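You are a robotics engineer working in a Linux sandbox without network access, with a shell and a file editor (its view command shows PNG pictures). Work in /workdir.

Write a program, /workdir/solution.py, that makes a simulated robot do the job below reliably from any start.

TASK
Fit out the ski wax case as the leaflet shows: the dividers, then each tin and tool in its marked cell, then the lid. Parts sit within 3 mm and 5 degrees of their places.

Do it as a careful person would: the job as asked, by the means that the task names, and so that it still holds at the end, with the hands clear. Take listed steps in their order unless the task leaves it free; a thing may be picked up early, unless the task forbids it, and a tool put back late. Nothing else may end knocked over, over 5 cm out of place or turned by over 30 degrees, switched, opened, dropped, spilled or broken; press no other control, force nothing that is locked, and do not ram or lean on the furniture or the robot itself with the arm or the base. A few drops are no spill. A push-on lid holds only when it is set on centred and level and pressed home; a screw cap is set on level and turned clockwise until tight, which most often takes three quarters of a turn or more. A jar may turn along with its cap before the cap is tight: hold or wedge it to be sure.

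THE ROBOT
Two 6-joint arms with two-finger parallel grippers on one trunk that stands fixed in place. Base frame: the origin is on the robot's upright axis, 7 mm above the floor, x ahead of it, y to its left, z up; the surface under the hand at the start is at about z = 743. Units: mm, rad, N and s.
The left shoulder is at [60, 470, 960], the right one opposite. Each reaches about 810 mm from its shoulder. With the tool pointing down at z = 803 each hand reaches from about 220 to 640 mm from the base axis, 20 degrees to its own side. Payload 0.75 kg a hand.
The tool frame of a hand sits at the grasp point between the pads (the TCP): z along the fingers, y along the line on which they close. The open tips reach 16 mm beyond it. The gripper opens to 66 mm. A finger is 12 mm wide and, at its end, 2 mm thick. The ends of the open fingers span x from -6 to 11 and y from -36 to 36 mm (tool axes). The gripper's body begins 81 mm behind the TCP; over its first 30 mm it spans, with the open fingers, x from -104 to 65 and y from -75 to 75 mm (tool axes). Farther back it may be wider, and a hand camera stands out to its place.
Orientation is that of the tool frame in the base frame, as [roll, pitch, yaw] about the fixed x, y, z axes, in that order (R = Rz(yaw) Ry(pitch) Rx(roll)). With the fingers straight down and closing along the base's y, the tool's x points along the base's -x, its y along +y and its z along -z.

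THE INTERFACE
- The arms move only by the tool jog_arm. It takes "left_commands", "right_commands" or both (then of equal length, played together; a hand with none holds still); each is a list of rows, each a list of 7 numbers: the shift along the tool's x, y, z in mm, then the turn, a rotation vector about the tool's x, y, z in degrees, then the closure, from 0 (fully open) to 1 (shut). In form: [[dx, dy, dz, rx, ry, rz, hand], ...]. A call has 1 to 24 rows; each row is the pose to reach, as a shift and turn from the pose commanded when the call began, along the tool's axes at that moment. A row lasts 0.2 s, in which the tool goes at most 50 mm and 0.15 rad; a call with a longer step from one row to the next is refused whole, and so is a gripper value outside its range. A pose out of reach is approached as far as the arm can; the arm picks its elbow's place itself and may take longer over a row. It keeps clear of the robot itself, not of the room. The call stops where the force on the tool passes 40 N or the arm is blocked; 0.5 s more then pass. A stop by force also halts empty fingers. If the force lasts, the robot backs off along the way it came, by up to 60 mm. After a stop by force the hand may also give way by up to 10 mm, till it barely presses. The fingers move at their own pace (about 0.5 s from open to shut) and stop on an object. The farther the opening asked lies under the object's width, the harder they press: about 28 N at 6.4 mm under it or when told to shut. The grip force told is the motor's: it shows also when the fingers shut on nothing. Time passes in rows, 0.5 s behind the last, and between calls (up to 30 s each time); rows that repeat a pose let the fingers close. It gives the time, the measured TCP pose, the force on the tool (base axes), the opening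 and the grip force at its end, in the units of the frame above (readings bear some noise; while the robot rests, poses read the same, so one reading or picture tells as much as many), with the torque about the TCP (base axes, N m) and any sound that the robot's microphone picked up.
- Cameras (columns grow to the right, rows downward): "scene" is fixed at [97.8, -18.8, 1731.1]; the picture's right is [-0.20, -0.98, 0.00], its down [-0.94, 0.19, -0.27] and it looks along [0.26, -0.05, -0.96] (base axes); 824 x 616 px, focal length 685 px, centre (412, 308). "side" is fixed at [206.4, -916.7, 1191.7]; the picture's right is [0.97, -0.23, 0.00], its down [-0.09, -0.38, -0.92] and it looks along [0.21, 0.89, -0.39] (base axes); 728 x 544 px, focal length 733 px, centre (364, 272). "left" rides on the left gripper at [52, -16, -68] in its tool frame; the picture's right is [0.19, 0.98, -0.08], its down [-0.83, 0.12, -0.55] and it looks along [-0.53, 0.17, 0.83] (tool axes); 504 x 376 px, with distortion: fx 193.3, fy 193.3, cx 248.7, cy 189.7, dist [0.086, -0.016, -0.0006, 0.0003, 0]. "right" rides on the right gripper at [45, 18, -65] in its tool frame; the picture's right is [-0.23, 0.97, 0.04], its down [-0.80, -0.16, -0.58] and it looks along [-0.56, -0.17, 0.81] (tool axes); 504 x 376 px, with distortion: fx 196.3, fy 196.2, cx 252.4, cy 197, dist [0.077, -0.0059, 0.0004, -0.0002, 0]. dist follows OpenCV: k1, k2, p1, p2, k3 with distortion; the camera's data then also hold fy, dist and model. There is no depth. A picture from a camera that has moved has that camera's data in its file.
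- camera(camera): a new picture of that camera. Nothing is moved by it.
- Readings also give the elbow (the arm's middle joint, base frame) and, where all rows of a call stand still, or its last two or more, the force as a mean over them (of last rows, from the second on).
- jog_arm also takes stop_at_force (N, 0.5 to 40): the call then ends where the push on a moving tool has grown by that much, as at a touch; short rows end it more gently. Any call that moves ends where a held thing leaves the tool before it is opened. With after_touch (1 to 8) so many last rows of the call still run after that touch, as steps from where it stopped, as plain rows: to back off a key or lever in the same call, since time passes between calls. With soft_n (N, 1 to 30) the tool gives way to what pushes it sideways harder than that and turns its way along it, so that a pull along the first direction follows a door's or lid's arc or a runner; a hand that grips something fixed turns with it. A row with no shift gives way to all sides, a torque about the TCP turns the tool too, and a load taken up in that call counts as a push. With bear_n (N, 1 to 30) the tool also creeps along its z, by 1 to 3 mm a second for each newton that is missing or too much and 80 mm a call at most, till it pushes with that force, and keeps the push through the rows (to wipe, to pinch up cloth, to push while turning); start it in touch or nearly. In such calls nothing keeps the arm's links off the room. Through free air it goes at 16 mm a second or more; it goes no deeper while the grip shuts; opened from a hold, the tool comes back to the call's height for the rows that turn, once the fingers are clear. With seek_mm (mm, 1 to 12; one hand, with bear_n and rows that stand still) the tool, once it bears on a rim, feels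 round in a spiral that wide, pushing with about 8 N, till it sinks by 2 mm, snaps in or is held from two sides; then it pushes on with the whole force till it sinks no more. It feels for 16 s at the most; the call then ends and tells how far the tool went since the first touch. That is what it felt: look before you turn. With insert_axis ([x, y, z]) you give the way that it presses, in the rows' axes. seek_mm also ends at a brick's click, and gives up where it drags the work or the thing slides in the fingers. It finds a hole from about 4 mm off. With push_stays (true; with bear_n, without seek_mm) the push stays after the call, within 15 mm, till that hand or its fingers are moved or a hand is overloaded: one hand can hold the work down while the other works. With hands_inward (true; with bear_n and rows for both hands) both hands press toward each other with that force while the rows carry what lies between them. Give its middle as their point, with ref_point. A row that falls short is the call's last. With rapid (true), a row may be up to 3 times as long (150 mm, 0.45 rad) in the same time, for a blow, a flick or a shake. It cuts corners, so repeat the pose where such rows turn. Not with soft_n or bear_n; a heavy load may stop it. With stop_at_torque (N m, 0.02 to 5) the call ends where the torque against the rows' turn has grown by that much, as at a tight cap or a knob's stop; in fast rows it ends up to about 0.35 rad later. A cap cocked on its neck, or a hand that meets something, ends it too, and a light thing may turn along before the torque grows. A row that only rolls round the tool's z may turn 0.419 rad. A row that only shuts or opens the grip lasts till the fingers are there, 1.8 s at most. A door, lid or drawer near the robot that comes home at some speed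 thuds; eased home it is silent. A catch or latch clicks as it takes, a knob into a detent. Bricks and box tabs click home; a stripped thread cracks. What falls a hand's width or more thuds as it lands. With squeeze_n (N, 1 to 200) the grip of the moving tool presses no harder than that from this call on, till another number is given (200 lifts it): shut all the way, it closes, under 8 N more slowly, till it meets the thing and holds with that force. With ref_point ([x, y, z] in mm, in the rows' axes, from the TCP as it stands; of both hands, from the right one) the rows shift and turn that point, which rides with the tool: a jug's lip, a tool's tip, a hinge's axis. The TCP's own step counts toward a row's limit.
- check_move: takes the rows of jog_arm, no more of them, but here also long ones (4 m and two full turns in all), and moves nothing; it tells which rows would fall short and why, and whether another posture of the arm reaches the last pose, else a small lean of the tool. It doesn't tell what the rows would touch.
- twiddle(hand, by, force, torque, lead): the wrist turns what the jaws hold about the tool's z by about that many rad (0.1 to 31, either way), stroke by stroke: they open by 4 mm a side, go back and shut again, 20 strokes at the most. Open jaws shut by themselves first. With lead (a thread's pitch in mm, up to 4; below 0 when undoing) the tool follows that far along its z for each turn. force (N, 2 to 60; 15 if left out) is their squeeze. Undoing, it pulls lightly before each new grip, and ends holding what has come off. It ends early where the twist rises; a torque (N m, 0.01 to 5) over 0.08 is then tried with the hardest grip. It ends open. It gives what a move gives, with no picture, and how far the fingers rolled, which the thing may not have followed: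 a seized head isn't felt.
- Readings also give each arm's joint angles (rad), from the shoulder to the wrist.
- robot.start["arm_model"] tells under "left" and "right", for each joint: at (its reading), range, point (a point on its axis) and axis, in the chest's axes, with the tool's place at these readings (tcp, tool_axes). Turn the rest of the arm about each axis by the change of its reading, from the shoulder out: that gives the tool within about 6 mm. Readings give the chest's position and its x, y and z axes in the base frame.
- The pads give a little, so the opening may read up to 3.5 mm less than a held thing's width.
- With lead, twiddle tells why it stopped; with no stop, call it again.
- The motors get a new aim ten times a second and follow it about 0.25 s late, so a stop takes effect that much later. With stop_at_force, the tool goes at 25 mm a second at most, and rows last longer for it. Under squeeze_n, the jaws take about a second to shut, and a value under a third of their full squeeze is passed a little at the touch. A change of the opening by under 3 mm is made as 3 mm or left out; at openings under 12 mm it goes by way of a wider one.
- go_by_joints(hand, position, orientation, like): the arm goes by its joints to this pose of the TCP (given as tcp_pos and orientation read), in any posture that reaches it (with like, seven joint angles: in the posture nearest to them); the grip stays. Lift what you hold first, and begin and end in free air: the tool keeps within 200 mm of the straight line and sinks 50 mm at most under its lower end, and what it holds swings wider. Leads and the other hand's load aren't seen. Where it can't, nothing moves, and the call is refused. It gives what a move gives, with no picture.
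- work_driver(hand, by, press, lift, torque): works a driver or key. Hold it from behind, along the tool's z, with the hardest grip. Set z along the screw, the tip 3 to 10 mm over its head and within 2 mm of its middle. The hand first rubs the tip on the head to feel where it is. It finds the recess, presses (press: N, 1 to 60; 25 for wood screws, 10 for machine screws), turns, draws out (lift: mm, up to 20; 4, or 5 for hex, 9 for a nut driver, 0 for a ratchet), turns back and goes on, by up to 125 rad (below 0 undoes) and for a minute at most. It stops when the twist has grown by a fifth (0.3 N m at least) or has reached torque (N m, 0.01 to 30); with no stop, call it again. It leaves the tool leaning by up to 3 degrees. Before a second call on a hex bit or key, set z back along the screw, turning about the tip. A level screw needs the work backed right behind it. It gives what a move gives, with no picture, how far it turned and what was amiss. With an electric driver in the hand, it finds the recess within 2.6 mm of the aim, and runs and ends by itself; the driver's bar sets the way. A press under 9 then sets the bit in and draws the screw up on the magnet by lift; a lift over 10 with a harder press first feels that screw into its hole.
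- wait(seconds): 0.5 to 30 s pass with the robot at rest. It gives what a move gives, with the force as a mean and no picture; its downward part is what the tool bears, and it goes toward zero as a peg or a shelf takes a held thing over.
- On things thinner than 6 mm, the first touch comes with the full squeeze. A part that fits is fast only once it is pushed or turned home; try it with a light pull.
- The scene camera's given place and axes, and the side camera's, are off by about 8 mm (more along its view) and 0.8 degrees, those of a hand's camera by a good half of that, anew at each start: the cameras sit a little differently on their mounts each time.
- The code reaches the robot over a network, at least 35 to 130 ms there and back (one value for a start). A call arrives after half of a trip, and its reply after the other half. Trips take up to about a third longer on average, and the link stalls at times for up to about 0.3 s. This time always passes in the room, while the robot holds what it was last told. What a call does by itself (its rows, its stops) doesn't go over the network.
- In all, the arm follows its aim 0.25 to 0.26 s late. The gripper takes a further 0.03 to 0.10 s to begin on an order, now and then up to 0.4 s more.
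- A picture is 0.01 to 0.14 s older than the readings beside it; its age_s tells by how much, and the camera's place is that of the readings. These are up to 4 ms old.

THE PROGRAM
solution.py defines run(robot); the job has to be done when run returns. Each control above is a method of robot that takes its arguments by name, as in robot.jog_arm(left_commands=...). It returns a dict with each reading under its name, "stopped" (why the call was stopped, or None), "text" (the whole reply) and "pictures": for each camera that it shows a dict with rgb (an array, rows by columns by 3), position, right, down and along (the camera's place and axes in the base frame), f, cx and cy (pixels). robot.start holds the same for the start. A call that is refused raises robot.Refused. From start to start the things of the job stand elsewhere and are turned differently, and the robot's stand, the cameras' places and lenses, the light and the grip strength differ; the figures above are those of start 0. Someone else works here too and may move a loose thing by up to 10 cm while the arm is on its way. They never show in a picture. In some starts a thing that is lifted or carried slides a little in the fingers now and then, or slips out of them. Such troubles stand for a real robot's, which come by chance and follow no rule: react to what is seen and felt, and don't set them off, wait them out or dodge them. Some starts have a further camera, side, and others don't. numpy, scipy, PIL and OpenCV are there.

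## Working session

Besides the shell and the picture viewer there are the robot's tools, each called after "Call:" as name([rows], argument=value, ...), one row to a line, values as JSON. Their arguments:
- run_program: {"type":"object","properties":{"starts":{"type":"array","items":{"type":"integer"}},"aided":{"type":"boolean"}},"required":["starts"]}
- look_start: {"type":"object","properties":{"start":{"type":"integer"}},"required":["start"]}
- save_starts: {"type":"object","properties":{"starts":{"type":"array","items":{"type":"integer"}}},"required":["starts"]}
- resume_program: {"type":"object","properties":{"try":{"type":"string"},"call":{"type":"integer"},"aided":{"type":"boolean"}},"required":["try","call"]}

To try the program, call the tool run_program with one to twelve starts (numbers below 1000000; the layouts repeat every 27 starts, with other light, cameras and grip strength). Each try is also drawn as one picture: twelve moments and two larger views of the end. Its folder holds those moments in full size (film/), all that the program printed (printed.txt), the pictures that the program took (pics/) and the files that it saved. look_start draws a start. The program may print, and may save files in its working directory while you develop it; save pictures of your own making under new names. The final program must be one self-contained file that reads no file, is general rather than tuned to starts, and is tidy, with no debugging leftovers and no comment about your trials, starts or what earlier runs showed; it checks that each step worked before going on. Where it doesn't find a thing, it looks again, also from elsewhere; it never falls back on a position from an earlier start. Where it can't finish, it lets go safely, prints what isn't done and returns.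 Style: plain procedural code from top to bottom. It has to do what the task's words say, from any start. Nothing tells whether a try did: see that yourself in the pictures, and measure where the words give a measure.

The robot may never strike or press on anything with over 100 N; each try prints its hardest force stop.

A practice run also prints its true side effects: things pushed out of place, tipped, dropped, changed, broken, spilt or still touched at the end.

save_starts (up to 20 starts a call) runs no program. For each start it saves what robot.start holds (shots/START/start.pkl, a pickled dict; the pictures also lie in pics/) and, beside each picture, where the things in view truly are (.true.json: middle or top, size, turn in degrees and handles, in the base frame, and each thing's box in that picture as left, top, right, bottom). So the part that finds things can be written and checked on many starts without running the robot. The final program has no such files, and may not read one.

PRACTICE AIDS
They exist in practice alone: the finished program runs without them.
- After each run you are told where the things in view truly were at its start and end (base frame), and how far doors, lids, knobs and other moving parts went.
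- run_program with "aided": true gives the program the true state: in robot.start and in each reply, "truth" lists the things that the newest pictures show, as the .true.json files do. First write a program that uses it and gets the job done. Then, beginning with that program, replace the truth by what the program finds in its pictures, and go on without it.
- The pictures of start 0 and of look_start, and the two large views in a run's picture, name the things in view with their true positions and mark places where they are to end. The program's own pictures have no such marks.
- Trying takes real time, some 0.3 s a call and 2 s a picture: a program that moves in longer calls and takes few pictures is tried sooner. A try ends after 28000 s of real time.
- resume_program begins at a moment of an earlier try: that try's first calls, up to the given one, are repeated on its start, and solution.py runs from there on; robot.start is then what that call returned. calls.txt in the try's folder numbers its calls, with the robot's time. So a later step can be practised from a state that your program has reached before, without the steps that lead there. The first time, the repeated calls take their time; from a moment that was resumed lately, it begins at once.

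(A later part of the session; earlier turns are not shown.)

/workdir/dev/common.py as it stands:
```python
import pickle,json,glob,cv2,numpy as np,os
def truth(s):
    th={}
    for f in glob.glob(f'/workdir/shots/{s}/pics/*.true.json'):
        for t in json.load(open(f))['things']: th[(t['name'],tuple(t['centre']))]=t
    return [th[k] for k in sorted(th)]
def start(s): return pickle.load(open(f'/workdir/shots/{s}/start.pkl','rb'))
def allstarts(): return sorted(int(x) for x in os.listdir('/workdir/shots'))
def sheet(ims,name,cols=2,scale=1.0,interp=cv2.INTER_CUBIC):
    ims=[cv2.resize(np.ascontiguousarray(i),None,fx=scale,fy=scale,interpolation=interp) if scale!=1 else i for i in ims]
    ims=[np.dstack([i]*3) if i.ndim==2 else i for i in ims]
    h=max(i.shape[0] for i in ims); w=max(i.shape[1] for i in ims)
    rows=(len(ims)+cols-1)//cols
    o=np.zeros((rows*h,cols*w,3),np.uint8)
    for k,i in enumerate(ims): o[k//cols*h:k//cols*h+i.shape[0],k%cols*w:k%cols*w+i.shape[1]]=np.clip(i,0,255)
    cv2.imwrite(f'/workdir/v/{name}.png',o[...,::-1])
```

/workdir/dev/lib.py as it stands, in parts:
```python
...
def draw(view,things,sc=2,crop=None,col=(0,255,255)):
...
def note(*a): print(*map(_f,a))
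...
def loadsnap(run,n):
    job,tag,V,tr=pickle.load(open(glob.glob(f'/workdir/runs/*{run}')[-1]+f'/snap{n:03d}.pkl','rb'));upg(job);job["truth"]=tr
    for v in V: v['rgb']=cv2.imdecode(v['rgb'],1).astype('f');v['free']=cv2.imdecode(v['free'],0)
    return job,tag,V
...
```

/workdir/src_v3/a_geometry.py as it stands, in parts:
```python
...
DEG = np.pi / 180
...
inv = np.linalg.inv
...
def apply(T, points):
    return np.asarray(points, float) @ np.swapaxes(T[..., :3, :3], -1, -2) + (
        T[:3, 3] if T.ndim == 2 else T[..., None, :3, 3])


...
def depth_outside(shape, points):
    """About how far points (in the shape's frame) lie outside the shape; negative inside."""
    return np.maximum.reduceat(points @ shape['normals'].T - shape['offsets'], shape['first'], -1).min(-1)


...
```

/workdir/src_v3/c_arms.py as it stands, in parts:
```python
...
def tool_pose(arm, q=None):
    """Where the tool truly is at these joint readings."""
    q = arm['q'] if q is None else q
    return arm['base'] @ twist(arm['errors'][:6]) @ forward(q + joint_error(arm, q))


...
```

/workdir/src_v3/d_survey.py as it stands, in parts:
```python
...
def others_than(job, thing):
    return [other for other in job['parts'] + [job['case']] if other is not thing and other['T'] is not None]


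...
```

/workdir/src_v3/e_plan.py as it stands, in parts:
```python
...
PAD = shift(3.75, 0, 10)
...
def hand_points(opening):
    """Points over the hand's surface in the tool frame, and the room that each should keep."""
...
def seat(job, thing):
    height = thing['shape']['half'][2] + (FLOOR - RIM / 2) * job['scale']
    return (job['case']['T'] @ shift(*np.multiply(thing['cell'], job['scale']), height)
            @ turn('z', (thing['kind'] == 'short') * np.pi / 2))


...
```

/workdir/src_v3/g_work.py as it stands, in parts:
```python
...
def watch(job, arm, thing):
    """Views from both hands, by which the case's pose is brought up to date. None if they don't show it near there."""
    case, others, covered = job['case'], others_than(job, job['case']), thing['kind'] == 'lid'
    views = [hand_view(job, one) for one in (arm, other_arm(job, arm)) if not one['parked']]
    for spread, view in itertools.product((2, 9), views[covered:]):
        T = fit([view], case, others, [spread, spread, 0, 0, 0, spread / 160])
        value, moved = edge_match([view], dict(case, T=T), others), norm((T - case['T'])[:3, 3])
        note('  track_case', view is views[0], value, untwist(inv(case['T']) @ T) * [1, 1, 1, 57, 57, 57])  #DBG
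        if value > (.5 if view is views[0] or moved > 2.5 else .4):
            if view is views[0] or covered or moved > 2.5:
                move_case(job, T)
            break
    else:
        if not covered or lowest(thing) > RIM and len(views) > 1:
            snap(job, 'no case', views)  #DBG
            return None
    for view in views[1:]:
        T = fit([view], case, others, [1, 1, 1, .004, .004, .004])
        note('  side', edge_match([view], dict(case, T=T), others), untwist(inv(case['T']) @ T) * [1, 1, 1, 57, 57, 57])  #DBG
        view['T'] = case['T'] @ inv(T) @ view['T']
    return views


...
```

View /workdir/v/a.png

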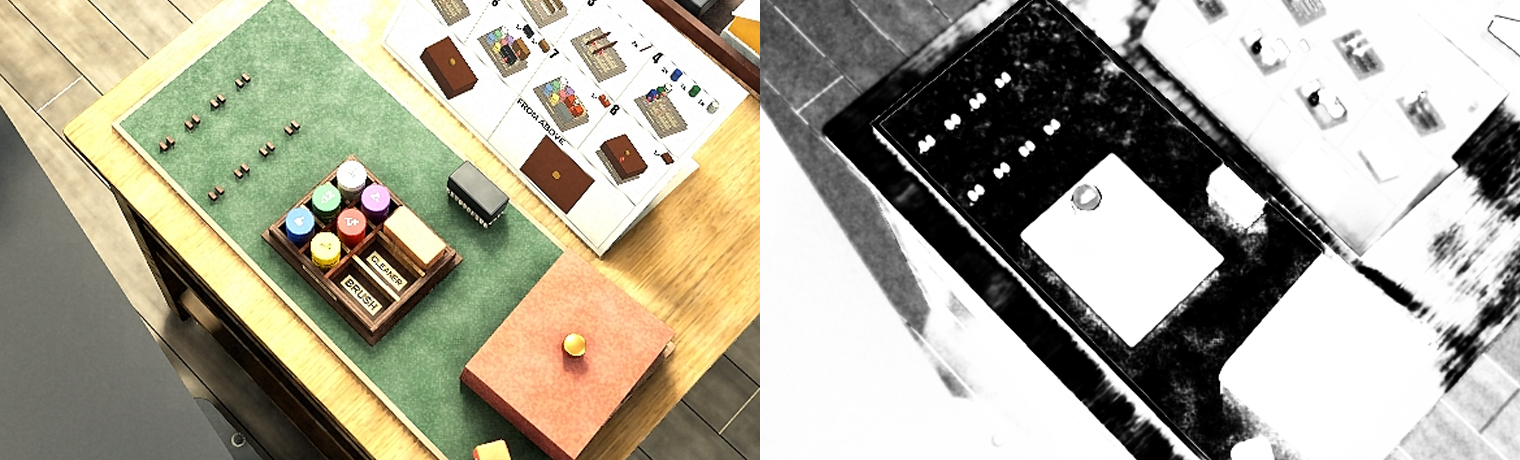

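```bash
cd /workdir/dev; cat > lg.py <<'E'
# lg.py 014_5 22 29 [pattern-to-drop] : compact log between snaps
import sys,re
on=False;drop=sys.argv[4] if len(sys.argv)>4 else 'side|move |aim_cam|find_case'
o=''
for l in open('/workdir/runs/%s/log.txt'%sys.argv[1].replace('_','_start')):
    if l[0]=='#':
        n=int(l.split()[0][1:])
        if n>int(sys.argv[3]): break
        on=n>=int(sys.argv[2])
    if on and not re.search(drop,l):
        l=l.strip().replace('-0.0 ','0 ').replace('0.0 ','0 ').replace(' 0 0 0 ',' ').replace('track_case','tc').replace('True','T').replace('False','F').replace('line_up','lu').replace(' divider','')
        l=re.sub(r'(?<![\d])0\.','.',l);l=re.sub(r' c\d+ t\d+','',l)
        o+=l+('\n' if l.startswith(('stage','PLAN')) or l[0]=='#' and 'insert' not in l else ' ')
print(o)
E
python lg.py 014_5 22 40; echo; python lg.py 014_17 31 38
```

```text
#22 insert short 75 0 stage 75 55.16 [1.1 .9 54.7 0 -.4 .1] [-4.0 9.2 .6]
tc T .84 [-.1 0 .0] held (.68 .67) [-.1 -.1 -.7 0 .1 -.0] 4.00 #23 insert short 35.78 0 stage 35.78 33.08 [1.6 -.9 32.9 -.5 -.1 -.1] [-1.4 2.3 1.7]
lu [-.1 -1.8 24.6 0 0 .1] lu [.5 -.8 24.7 -.2 0 .0] lu [1.0 -.2 23.5 -.2 -.3 -.0] lu [1.2 -.1 23.2 -.2 -.4 -.0] lu [.1 -.2 23.9 -.1 -.3 -.1] tc T .82 [.3 .4 -.1] held (.74 .68) [0 -.1 -.6 -.1 -.3 .1] 4.00 #24 insert short 18.28 0 stage 18.28 17.03 [.1 .5 16.3 -.2 -.6 -.1] [-.1 .8 1.1]
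tc T .86 [-.1 .2 -.1] held (.89 .85) [-.1 0 -.1 0 .1 -.0] 4.00 #25 insert short 5.03 0 stage 5.03 4.31 [1.3 -.3 4.2 -.1 .1 .0] [-3.0 6.0 3.7]
tc T .83 [1.2 .8 -.1] held (.83 .79) [-.1 0 -.3 0 0 .1] 4.00 #26 insert short -3 0 stage -3 3.29 [.4 .4 3.3 .2 0 -.1] [-5.7 12.1 7.3]
tc T .79 [2.4 2.9 -.2] held (.86 .82) [.1 -.1 0 .1 -.2 -.0] 4.00 #27 insert short -10.00 .50 stage -10.00 4.34 [.4 .3 3.6 .4 .7 -.2] [-4.9 5.6 11.4]
tc T .72 [3.8 3.3 -.3] held (.82 .78) [0 .1 .2 .1 -.7 .0] 4.00 #28 insert short -17.00 1.00 stage -17.00 4.66 [.3 .4 3.8 .5 .7 -.1] [-5.9 11.9 18.6]
tc T .84 [.4 .2 -.0] #29 placed short T (.74 .74) [.5 1.4 -.1 4.5 .3 -.0]
#30 survey (.50 .89 .65 .84 .86 .95 .97 .51 .67 .74 .79)
PLAN (short right 3.19 1 14.77 30.00 .00 [7.6 0 3.9])
refine short .73 1.00 .79 [-.1 -.6 .1] -.64 #31 pick short T
refine short .81 1.00 .65 [-.1 0 .5] -.33 #32 last look T
gripped 4.00 4.77 [-1.7 -.5 -.4 0 0 .0] tc T .61 [.1 -.3 -.1] held (.47 .60) [2.3 .2 4.0 .1 -3.0 -.0] 4.00 #33 insert short 75 0 stage 75 52.01 [-.9 .5 48.8 -.1 -2.9 .0] [.4 .5 1.9]
tc T .70 [.2 .1 .0] held (.73 .72) [.2 .1 -.4 0 .2 -.0] 4.00 #34 insert short 35.78 0 stage 35.78 37.06 [-.4 -.3 36.5 0 .5 -.1] [.3 1.1 1.7]
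lu [-.7 -.4 26.4 -.3 -.1 .0] lu [.3 -.9 26.5 0 .1 -.1] lu [-.7 .7 26.0 .1 .2 .1] lu [.6 .3 27.0 0 0 -.3] lu [-1.0 -1.2 25.5 -.1 .3 .0] tc T .72 [-1.1 .8 -.0] held (.73 .71) [.2 .1 -.3 .4 -2.2 .3] 4.00 #35 insert short 18.28 0 stage 18.28 24.00 [0 .7 21.3 .1 -2.4 -.1] [-1.5 -2.5 4.1]
lu [.8 .5 27.0 .2 -.1 -.1] lu [-1.0 -.8 26.6 0 .1 -.1] lu [-1.1 0 27.1 .2 .3 -.0] lu [-.2 -.6 26.6 0 .3 -.2] lu [.4 .9 27.0 .1 .2 .2] tc T .70 [0 .1 .0] held (.70 .73) [0 0 -.3 .1 -4.8 .0] 4.00 #36 insert short 17.50 .50 stage 17.50 24.35 [-.2 .4 18.6 0 -5.1 -.0] [-2.2 .7 4.5]
lu [0 .7 27.2 .2 0 -.0] lu [-.1 .4 26.7 .2 0 .1] tc T .72 [.7 -.7 .2] held (.74 .72) [0 0 -.1 0 0 -.1] 4.00 #37 insert short 17.85 1.00 stage 17.85 17.28 [.3 .5 17.3 -.2 0 -.2] [-4.8 -4.9 2.4]
tc T .66 [0 .6 .0] held (.78 .71) [-.6 0 .3 0 0 -.0] 4.00 #38 insert short 5.28 0 stage 5.28 5.42 [-.2 0 5.4 .3 0 -.1] [-.5 .7 3.0]
tc T .73 [-.4 .4 .0] held (.72 .72) [-.1 -.1 0 .1 .5 -.1] 4.00 #39 insert short -3 0 stage -3 .94 [.6 .6 .5 .2 .4 -.2] [-3.2 -3.0 8.4]
tc T .81 [-.3 -.2 .0] #40 placed short T (.80 .79) [.4 -.7 -.1 -4.4 0 -.0]


#31 insert short 75 0 stage 75 55.68 [.3 .1 55.0 -.1 -.6 .2] [1.8 -1.7 2.3]
tc T .85 [.3 -.1 .0] held (.80 .77) [-.2 .1 -.3 .1 -.1 -.1] 4.10 #32 insert short 35.69 0 stage 35.69 30.96 [1.8 -1.8 30.5 -.6 -.3 .1] [-6.8 8.7 .5]
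lu [.7 -.9 24.7 -.2 -.2 .1] lu [.6 -.3 23.0 -.1 -.2 -.2] lu [-.2 .4 25.3 0 -.2 -.0] tc T .85 [1.5 1.2 .1] held (.72 .67) [.2 0 -.1 .2 -.2 .0] 4.10 #33 insert short 18.19 0 stage 18.19 19.13 [0 .3 19.1 .3 0 -.1] [1.5 -1.9 1.3]
tc T .82 [.5 .1 .1] held (.66 .60) [0 0 .1 0 -.1 -.0] 4.10 #34 insert short 7.13 0 stage 7.13 4.65 [.3 .1 4.3 .1 -.3 -.1] [1.5 -2.1 .9]
tc T .89 [1.0 .8 -.1] held (.67 .71) [2.5 0 1.0 .1 .1 .1] 4.10 #35 insert short -3 0 stage -3 2.58 [-3.1 .3 2.1 .2 .4 -.0] [.5 0 7.4]
tc T .90 [1.5 -1.1 -.1] held (.75 .71) [-.1 0 -.1 .1 0 .1] 4.10 #36 insert short -10.00 .50 stage -10.00 2.95 [-2.8 .4 2.3 .3 .6 -.1] [-9.1 13.4 13.0]
tc T .90 [4.0 0 .0] held (.76 .64) [-.1 0 0 .2 -.2 -.1] 4.10 #37 insert short -17.00 1.00 stage -17.00 2.82 [-2.9 .4 1.9 .5 .8 -.2] [-10.7 14.1 17.1]
tc T .88 [2.5 .9 .1] #38 placed short T (.91 .68) [-3.1 .5 .5 1.2 .4 .1]
```

```bash
cd /workdir/dev; cat > t1.py <<'E'
from lib import *
ims=[]
for r,n in (('014_start5',26),('014_start17',35),('014_start13',36)):
    job,tag,V=loadsnap(r,n);a=job['worker'];th=a['held'];T=tool_pose(a);G=inv(a['hold'])
    pts,m=hand_points(a['width']);P=apply(T,pts)
    d={o['name']+str(o.get('cell','')):depth_outside(o['shape'],apply(inv(o['T']),P)) for o in others_than(job,th)}
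    note(tag,a['name'],np.arccos(-G[2,2])/DEG,T[2,0],(G@PAD)[:3,3],[(k,v.min(),pts[v.argmin()]) for k,v in d.items() if v.min()<12])
    for v in V:
        c=(T@PAD)[:3,3];sc=2.2 if v is V[0] else 5.5
        ims.append(draw(v,[],sc,(c,400,330)))
sheet(ims[::2]+ims[1::2],'a',3)
E
python t1.py
```

```text
insert short divider left 30.34 0.51 [-1.3 0.1 2.0] ((long divider(0, -22.5) 4.72 [-4.8 -12.8 -4.8]) (long divider(0, 22.5) 11.03 [9.0 4.5 16.0]) (case 9.80 [-1.5 -4.5 16.0]))
insert short divider left 23.42 0.40 [1.9 0.2 -0.6] ((long divider(0, -22.5) 3.75 [-5.4 14.5 -8.9]) (long divider(0, 22.5) 11.03 [9.0 -4.5 16.0]) (case 6.10 [-1.5 -4.5 16.0]))
insert short divider left 13.21 0.23 [-0.6 0.2 1.4] ((long divider(0, -22.5) 5.67 [-5.4 14.5 -8.9]) (long divider(0, 22.5) 11.91 [16.4 -14.5 -8.9]) (case 7.31 [-1.5 4.5 16.0]))
```

View /workdir/v/a.png

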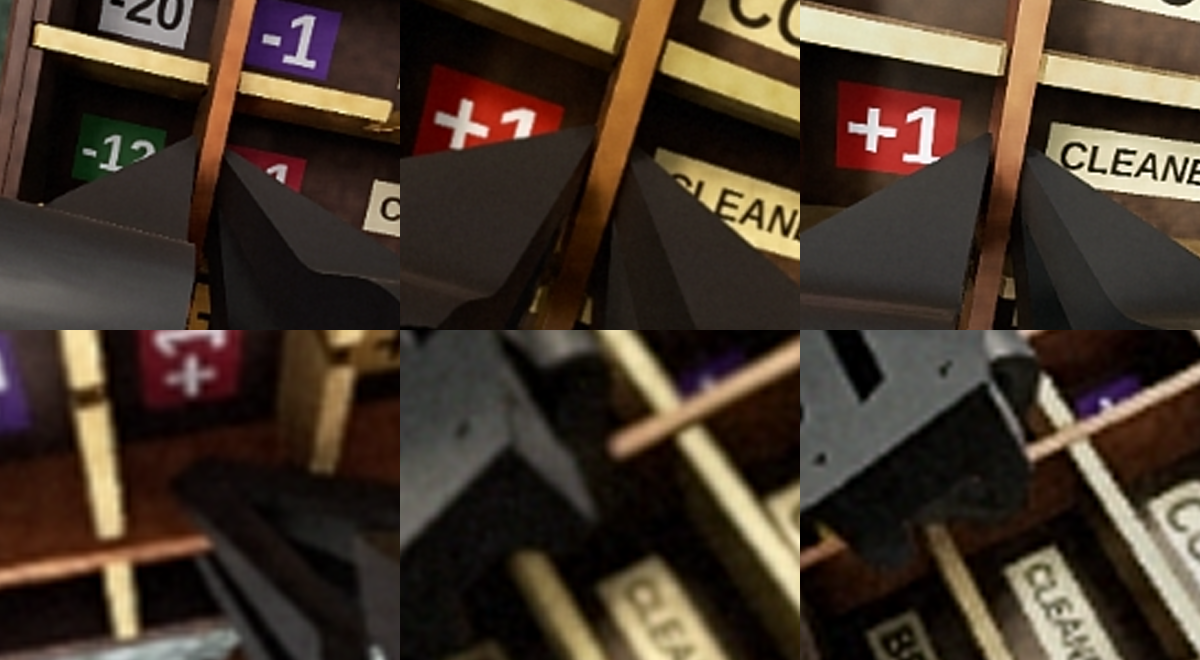

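```bash
cd /workdir/dev; cat > t1.py <<'E'
from lib import *
for d in sorted(glob.glob('/workdir/runs/01[24]_start*')):
  for f in sorted(glob.glob(d+'/snap*.pkl')):
    job,tag,V,tr=pickle.load(open(f,'rb'))
    if tag=='insert short divider':
        a=[a for a in job['arms'] if a['held']][0];th=a['held'];h=th['T'][2,3]-seat(job,th)[2,3]
        if h>4.5: continue
        T=tool_pose(a);G=inv(a['hold']);pts,m=hand_points(a['width']);P=apply(T,pts)
        dd=min(((depth_outside(o['shape'],apply(inv(o['T']),P))) for o in job['parts'][:2]),key=min)
        z=[t['centre'][2] for t in tr if t['name']=='short divider'];zl=[t['centre'][2] for t in tr if t['name']=='long divider']
        if a['force'][2]>5.5: note(d[-11:],f[-7:-4],a['name'][0],'lean',np.arcsin(T[2,0])/DEG,'est',h,'true',max(z,default=0)-min(zl,default=0),'gap',dd.min(),pts[dd.argmin()],a['force'][2])
E
python t1.py
```

```text
/012_start0 030 r lean 22.95 est -0.13 true 0.00 gap 3.15 [-5.4 -14.6 -8.9] 8.10
/012_start0 040 r lean 27.04 est -0.62 true 0.00 gap 2.06 [9.0 4.5 16.0] 6.20
012_start13 026 l lean 7.40 est -0.35 true 0.00 gap 6.89 [-5.4 -14.5 -8.9] 7.70
012_start13 035 l lean 15.15 est -0.32 true 0.00 gap 4.95 [-5.4 14.5 -8.9] 6.80
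012_start14 029 l lean 15.05 est -0.02 true 0.00 gap 6.49 [-5.4 -14.4 -8.9] 13.30
012_start14 042 r lean 20.96 est 0.04 true 0.00 gap 3.56 [9.0 4.5 16.0] 6.20
012_start17 026 l lean 6.50 est 0.14 true 0.00 gap 8.26 [-5.4 -14.5 -8.9] 12.20
012_start17 035 l lean 16.01 est -0.51 true 0.00 gap 3.28 [12.7 9.5 3.5] 12.00
012_start20 027 r lean 15.58 est -0.62 true 0.00 gap 8.44 [-5.4 -14.5 -8.9] 6.00
012_start20 039 r lean -17.44 est -0.49 true 0.00 gap 6.56 [15.2 12.9 -4.8] 13.90
012_start21 026 l lean -0.18 est 0.13 true 0.00 gap 6.28 [15.2 12.7 -4.8] 9.30
012_start21 035 l lean 7.57 est -0.54 true 0.00 gap 7.76 [-4.8 -12.7 -4.8] 12.90
/012_start3 044 r lean 9.21 est -0.79 true 0.00 gap 7.98 [-4.8 12.6 -4.8] 15.40
/012_start5 029 l lean 30.53 est 3.28 true 3.00 gap 4.16 [-4.8 -12.8 -4.8] 9.20
/012_start5 030 l lean 30.96 est 3.44 true 4.00 gap 4.63 [-4.8 -12.8 -4.8] 5.80
/012_start5 031 l lean 30.85 est 3.46 true 4.00 gap 4.68 [-4.8 -12.9 -4.8] 6.90
/012_start5 032 l lean 31.08 est 3.22 true 3.00 gap 4.73 [-4.8 -12.9 -4.8] 6.50
/012_start5 033 l lean 30.87 est 3.50 true 4.00 gap 4.78 [-4.8 -12.9 -4.8] 7.30
/012_start5 034 l lean 31.03 est 3.43 true 3.00 gap 4.79 [-4.8 12.9 -4.8] 6.50
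/012_start8 027 r lean 14.12 est -0.81 true 0.00 gap 5.41 [-5.4 14.4 -8.9] 5.80
/012_start8 039 r lean -6.83 est -1.03 true 0.00 gap 2.52 [-3.5 9.5 3.5] 9.10
/014_start0 027 r lean 24.66 est -0.80 true 0.00 gap 4.36 [-5.4 -14.6 -8.9] 6.40
/014_start0 041 r lean -7.23 est -0.18 true 0.00 gap 7.68 [16.4 -14.6 -8.9] 7.50
014_start13 026 l lean 7.96 est -0.03 true 0.00 gap 7.11 [-5.4 14.5 -8.9] 7.90
014_start13 036 l lean 13.06 est 0.10 true 0.00 gap 5.67 [-5.4 14.5 -8.9] 15.20
014_start17 026 l lean -6.61 est -0.03 true 0.00 gap 4.01 [-4.1 11.2 -0.6] 13.00
014_start17 035 l lean 23.85 est 2.08 true 2.00 gap 3.75 [-5.4 14.5 -8.9] 7.40
014_start17 036 l lean 24.03 est 2.25 true 2.00 gap 3.60 [-5.4 14.5 -8.9] 13.00
014_start17 037 l lean 24.38 est 1.92 true 2.00 gap 3.64 [-5.4 14.5 -8.9] 17.10
014_start21 026 l lean -0.48 est 0.01 true 0.00 gap 6.53 [15.2 12.7 -4.8] 12.30
014_start21 035 l lean 7.38 est -0.17 true 0.00 gap 7.72 [-5.4 14.3 -8.9] 8.40
/014_start5 026 l lean 30.34 est 3.27 true 3.00 gap 4.72 [-4.8 -12.8 -4.8] 7.30
/014_start5 027 l lean 31.16 est 3.57 true 4.00 gap 4.49 [-4.8 12.8 -4.8] 11.40
/014_start5 028 l lean 31.87 est 3.85 true 4.00 gap 4.37 [-4.8 -12.8 -4.8] 18.60
/014_start5 039 r lean -19.97 est 0.52 true 0.00 gap 5.21 [-1.5 -4.5 16.0] 8.40
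/014_start8 027 r lean 14.68 est -0.07 true 0.00 gap 6.86 [-5.4 -14.4 -8.9] 5.80
/014_start8 036 r lean -29.91 est -0.08 true 0.00 gap 2.34 [-1.5 -4.5 16.0] 8.90
```

```bash
cd /workdir/dev; python lg.py 014_8 134 145; echo; python lg.py 014_17 124 134;  echo; python lg.py 014_8 84 92 'side|aim_cam|find_case'
```

```text
#134 insert lid 36.04 0 stage 36.04 35.40 [.3 -.9 34.6 -.3 -.2 -.1] [.5 .3 .3]
lu [.8 -.8 25.1 -.2 -.1 .3] lu [.2 .1 26.8 -.1 .1 -.4] lu [-1.1 .2 26.6 .2 0 .2] lu [.5 -.2 26.2 0 .2 -.1] tc F .55 [-.1 .2 -.0] held (.83 .78) [0 -.2 -.1 -.3 -.4 .1] 25.00 #135 insert lid 18.54 0 stage 18.54 18.78 [.6 .2 17.6 .3 .5 -.1] [1.3 1.1 .7]
tc F .40 [0 4.1 -.2] tc F .71 [.1 5.7 -.0] held (.82 .78) [.4 .6 0 .1 -.1 -.0] 25.00 #136 insert lid 6.78 0 stage 6.78 5.89 [-.7 -6.6 5.5 .3 0 .1] [1.3 .6 .4]
tc F .74 [-.5 .8 -.1] held (.83 .79) [-.2 0 0 -.1 .7 .4] 25.00 #137 insert lid -3 0 stage -3 3.01 [-.3 -4.9 1.0 -1.0 -.4 .2] [-7.2 -1.8 11.1]
tc F .71 [0 2.7 -.1] held (.69 .67) [.4 -.4 -.8 .4 .8 .3] 25.00 #138 insert lid -10.00 .50 stage -10.00 -.43 [.5 -4.2 -1.1 -.1 -.4 -.1] [-7.7 -1.3 22.3]
tc F .49 [0 -3.7 -.4] tc F .49 [.1 -6.6 .0] #139 placed lid T (.72 .74) [.5 -4.2 -1.3 0 -.1 -.1]
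END 713 1145.70 1392.38 52.15 

#124 insert lid 75 0 stage 75 72.19 [-.1 -2.2 69.2 -1.3 -.8 -.5] [-.7 -1.9 -.6]
tc F .64 [-.1 0 .0] held (.69 .66) [-.1 .7 .1 -.2 -.4 -.4] 24.60 #125 insert lid 35.69 0 stage 35.69 30.08 [1.8 -1.3 29.7 -.2 .1 .2] [.4 1.0 -.4]
lu [0 -1.3 24.0 .1 -.1 .1] lu [-.6 2.9 27.6 .2 .3 -.5] lu [.4 -.9 24.4 -.1 -.2 -.0] lu [1.3 .4 25.3 .1 0 -.1] lu [-.9 -.8 26.5 0 0 .2] tc F .63 [.2 -.1 .1] held (.73 .69) [-.2 .1 -.4 -1.7 .7 -.6] 24.90 #126 insert lid 18.19 0 stage 18.19 24.75 [.1 1.6 22.9 -1.0 .3 .9] [2.0 1.3 4.1]
lu [.8 -.9 24.8 0 .1 .1] lu [-.6 -.1 26.0 0 .1 .1] tc F .56 [0 -.1 .0] held (.70 .63) [-.1 .1 0 -.1 -.4 -.4] 24.90 #127 insert lid 18.19 .50 stage 18.19 14.13 [-.1 -1.0 13.9 -.1 .1 .4] [1.3 1.0 .3]
tc F .54 [.1 1.0 -.4] held (.71 .67) [.3 .3 -.2 0 -.1 -.3] 24.90 #128 insert lid 2.13 0 stage 2.13 -.45 [-.3 -2.3 -.8 .2 0 .5] [2.9 .8 9.1]
tc F .46 [.1 .6 -.1] held (.72 .67) [0 -.1 -.2 0 -.4 -.0] 24.90 #129 insert lid -3 0 stage -3 -.54 [-.3 -1.7 -1.0 .2 .1 .3] [-8.7 -7.6 5.1]
tc F .55 [-.1 .5 .2] #130 placed lid T (.68 .70) [-.4 -1.7 -.7 .1 .1 .2]
END 671 1080.50 1340.48 53.87 

#84 pick purple tin T
move 2 [-1.4 -.3 -3.5] [.4 .1 -.2] refine purple tin .39 .99 1.00 [.4 -.4 .1] -10.13 #85 last look F
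move None [.7 -.3 -1.6] [.2 .1 -.1] #86 survey (.89 .90 .69 .62 .73)
PLAN (purple tin left 12.00 2 48.67 52.50 .00 [0 0 11.0])
refine purple tin .79 .99 .85 [.1 -.4 -.0] -10.09 #87 pick purple tin T
move 2 [-1.6 .5 -3.9] [.6 .6 -.2] move 2 [.9 .4 .0] [-.1 -.4 .2] refine purple tin .40 .98 1.00 [-.1 .1 .3] -9.84 #88 last look F
move None [-.3 .1 -.7] [.3 .2 .0] #89 survey (.85 .91 .68 .64 .72)
PLAN (purple tin left 13.95 2 48.67 52.50 .00 [0 0 11.0])
refine purple tin .85 1.00 .85 [.1 .1 .0] -10.13 #90 pick purple tin T
move 2 [-.4 .1 -2.1] [.4 .3 -.2] refine purple tin .48 .97 1.00 [.2 0 -.3] -10.35 #91 last look T
move 1.50 [0 .1 -1.1] [.1 .2 .0] gripped 33.00 34.67 [1.7 -1.1 -1.1 0 0 -.0] move None [-1.3 .1 -3.3] [.4 .4 -.4] move None [-.9 .5 -4.2] [.2 .2 -.1] held (.23 .83) [-3.8 .5 .4 0 .4 .0] 33.00 #92 down purple tin
held (.83 .83) [-.1 0 .3 0 .4 .0] 33.00 
```

```bash
cd /workdir/dev; cat ed.py ev1.py; ls ../shots | wc -l
```

```text
import glob
def F(k): return glob.glob(f'/workdir/src/{k}_*.py')[0]
def sub(k,a,b):
    s=open(F(k)).read();assert s.count(a)==1,(k,s.count(a),a);open(F(k),'w').write(s.replace(a,b))
def put(code,after=None):
    """replace (or insert after function `after`) top-level functions"""
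    import re
    for fn in re.split(r'\n\n\n(?=def )',code.strip('\n')):
        name=fn[4:fn.index('(')]
        for key,ins in ((name,0),(after,1)):
            hit=[f for f in glob.glob('/workdir/src/*.py') if f'\ndef {key}(' in open(f).read()]
            if hit: break
        s=open(hit[0]).read();a=s.index(f'\ndef {key}(')+1;m=re.search(r'\n\n\n(?=\S)|\n*\Z',s[a:]);b=a+m.start()
        open(hit[0],'w').write(s[:b]+'\n\n\n'+fn+s[b:] if ins else s[:a]+fn+s[b:]);after=name
def drop(*names):
    import re
    for key in names:
        f=[f for f in glob.glob('/workdir/src/*.py') if f'\ndef {key}(' in open(f).read()][0]
        s=open(f).read();a=s.index(f'\ndef {key}(')+1;m=re.search(r'\n\n\n(?=\S)|\n*\Z',s[a:]);open(f,'w').write(s[:a]+s[a+m.end():])
import os;os.environ['OMP_NUM_THREADS']=os.environ['OPENBLAS_NUM_THREADS']='1'
from lib import *
from prep import newjob
cv2.setNumThreads(1)
def check(job,tr,v):
    P=trueposes(job,tr);bad=[]
    for n in P:
      for T,_ in P[n]:
        L=[p for p in job['parts'] if p['name']==n]
        if not L: continue
        e=min(999 if p['T'] is None else norm(T[:2,3]-p['T'][:2,3]) for p in L);t=dict(L[0],T=T);c,sh=colour_match([v],t,[])
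        if e>8 and sh>.9: t['T']=fit([v],t,[],[3,3,0,0,0,.01]);bad.append('%s e%d m%d true e%d c%d o%d'%(n,e,100*L[0]['match'],100*edge_match([v],t,[]),100*colour_match([v],t,[])[0],100*overflow(v,t,[])))
    return bad
def one(s):
    if s<0: job,v,hv=loadjob(~s);s=~s
    else:
        d=start(s);tr={t['name']:t for t in truth(s)};k=tr['green project board']['size'][0]/720;c=tr['ski wax case'];z0=c['foot_top_z'][0]
        job=newjob();set_scale(job,k);job['arms']=[make_arm(d,'left',1),make_arm(d,'right',-1)];take_readings(job,d)
        for a in job['arms']: a['base']=shift(z=-z0)@a['shoulder']
        v=make_view(d['pictures']['scene'],shift(z=-z0)@pickle.load(open('cams.pkl','rb'))[s]);mask_arms(v,job['arms'])
        job['case']['T']=shift(*c['centre'][:2],16*k)@turn('z',c['yaw']*DEG);register_scene(job,v)
        if colour_match([v],job['case'],[])[1]<.3: return
    v['rgb']=np.minimum(v['rgb']*white_balance(job,[v]),255).astype('f');survey(job,[v]);b=check(job,truth(s),v)
    if b: print(s,'%.2f'%edge_match([v],job['board'],[]),b,flush=True)
    if b:
        w=dict(v,rgb=draw(v,others_than(job,None),2,None,(255,0,255)).astype('f'),focal=v['focal']*2,centre=v['centre']*2+.5)
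        return cv2.putText(rectify(w,job['board']['T']@shift(0,20)@turn('z',-np.pi/2),(220,420),1.1)[0].astype('u1'),str(s),(5,20),0,.7,(0,255,255),2)
if __name__=='__main__':
    from multiprocessing import Pool
    ims=[i for i in Pool(2).map(one,[int(a) for a in sys.argv[1:]] or [~s for s in (0,8,21,25,10,14,17,4)]+allstarts(),1) if i is not None];print(len(ims));sheet(ims[:6],'a',2)
67
```

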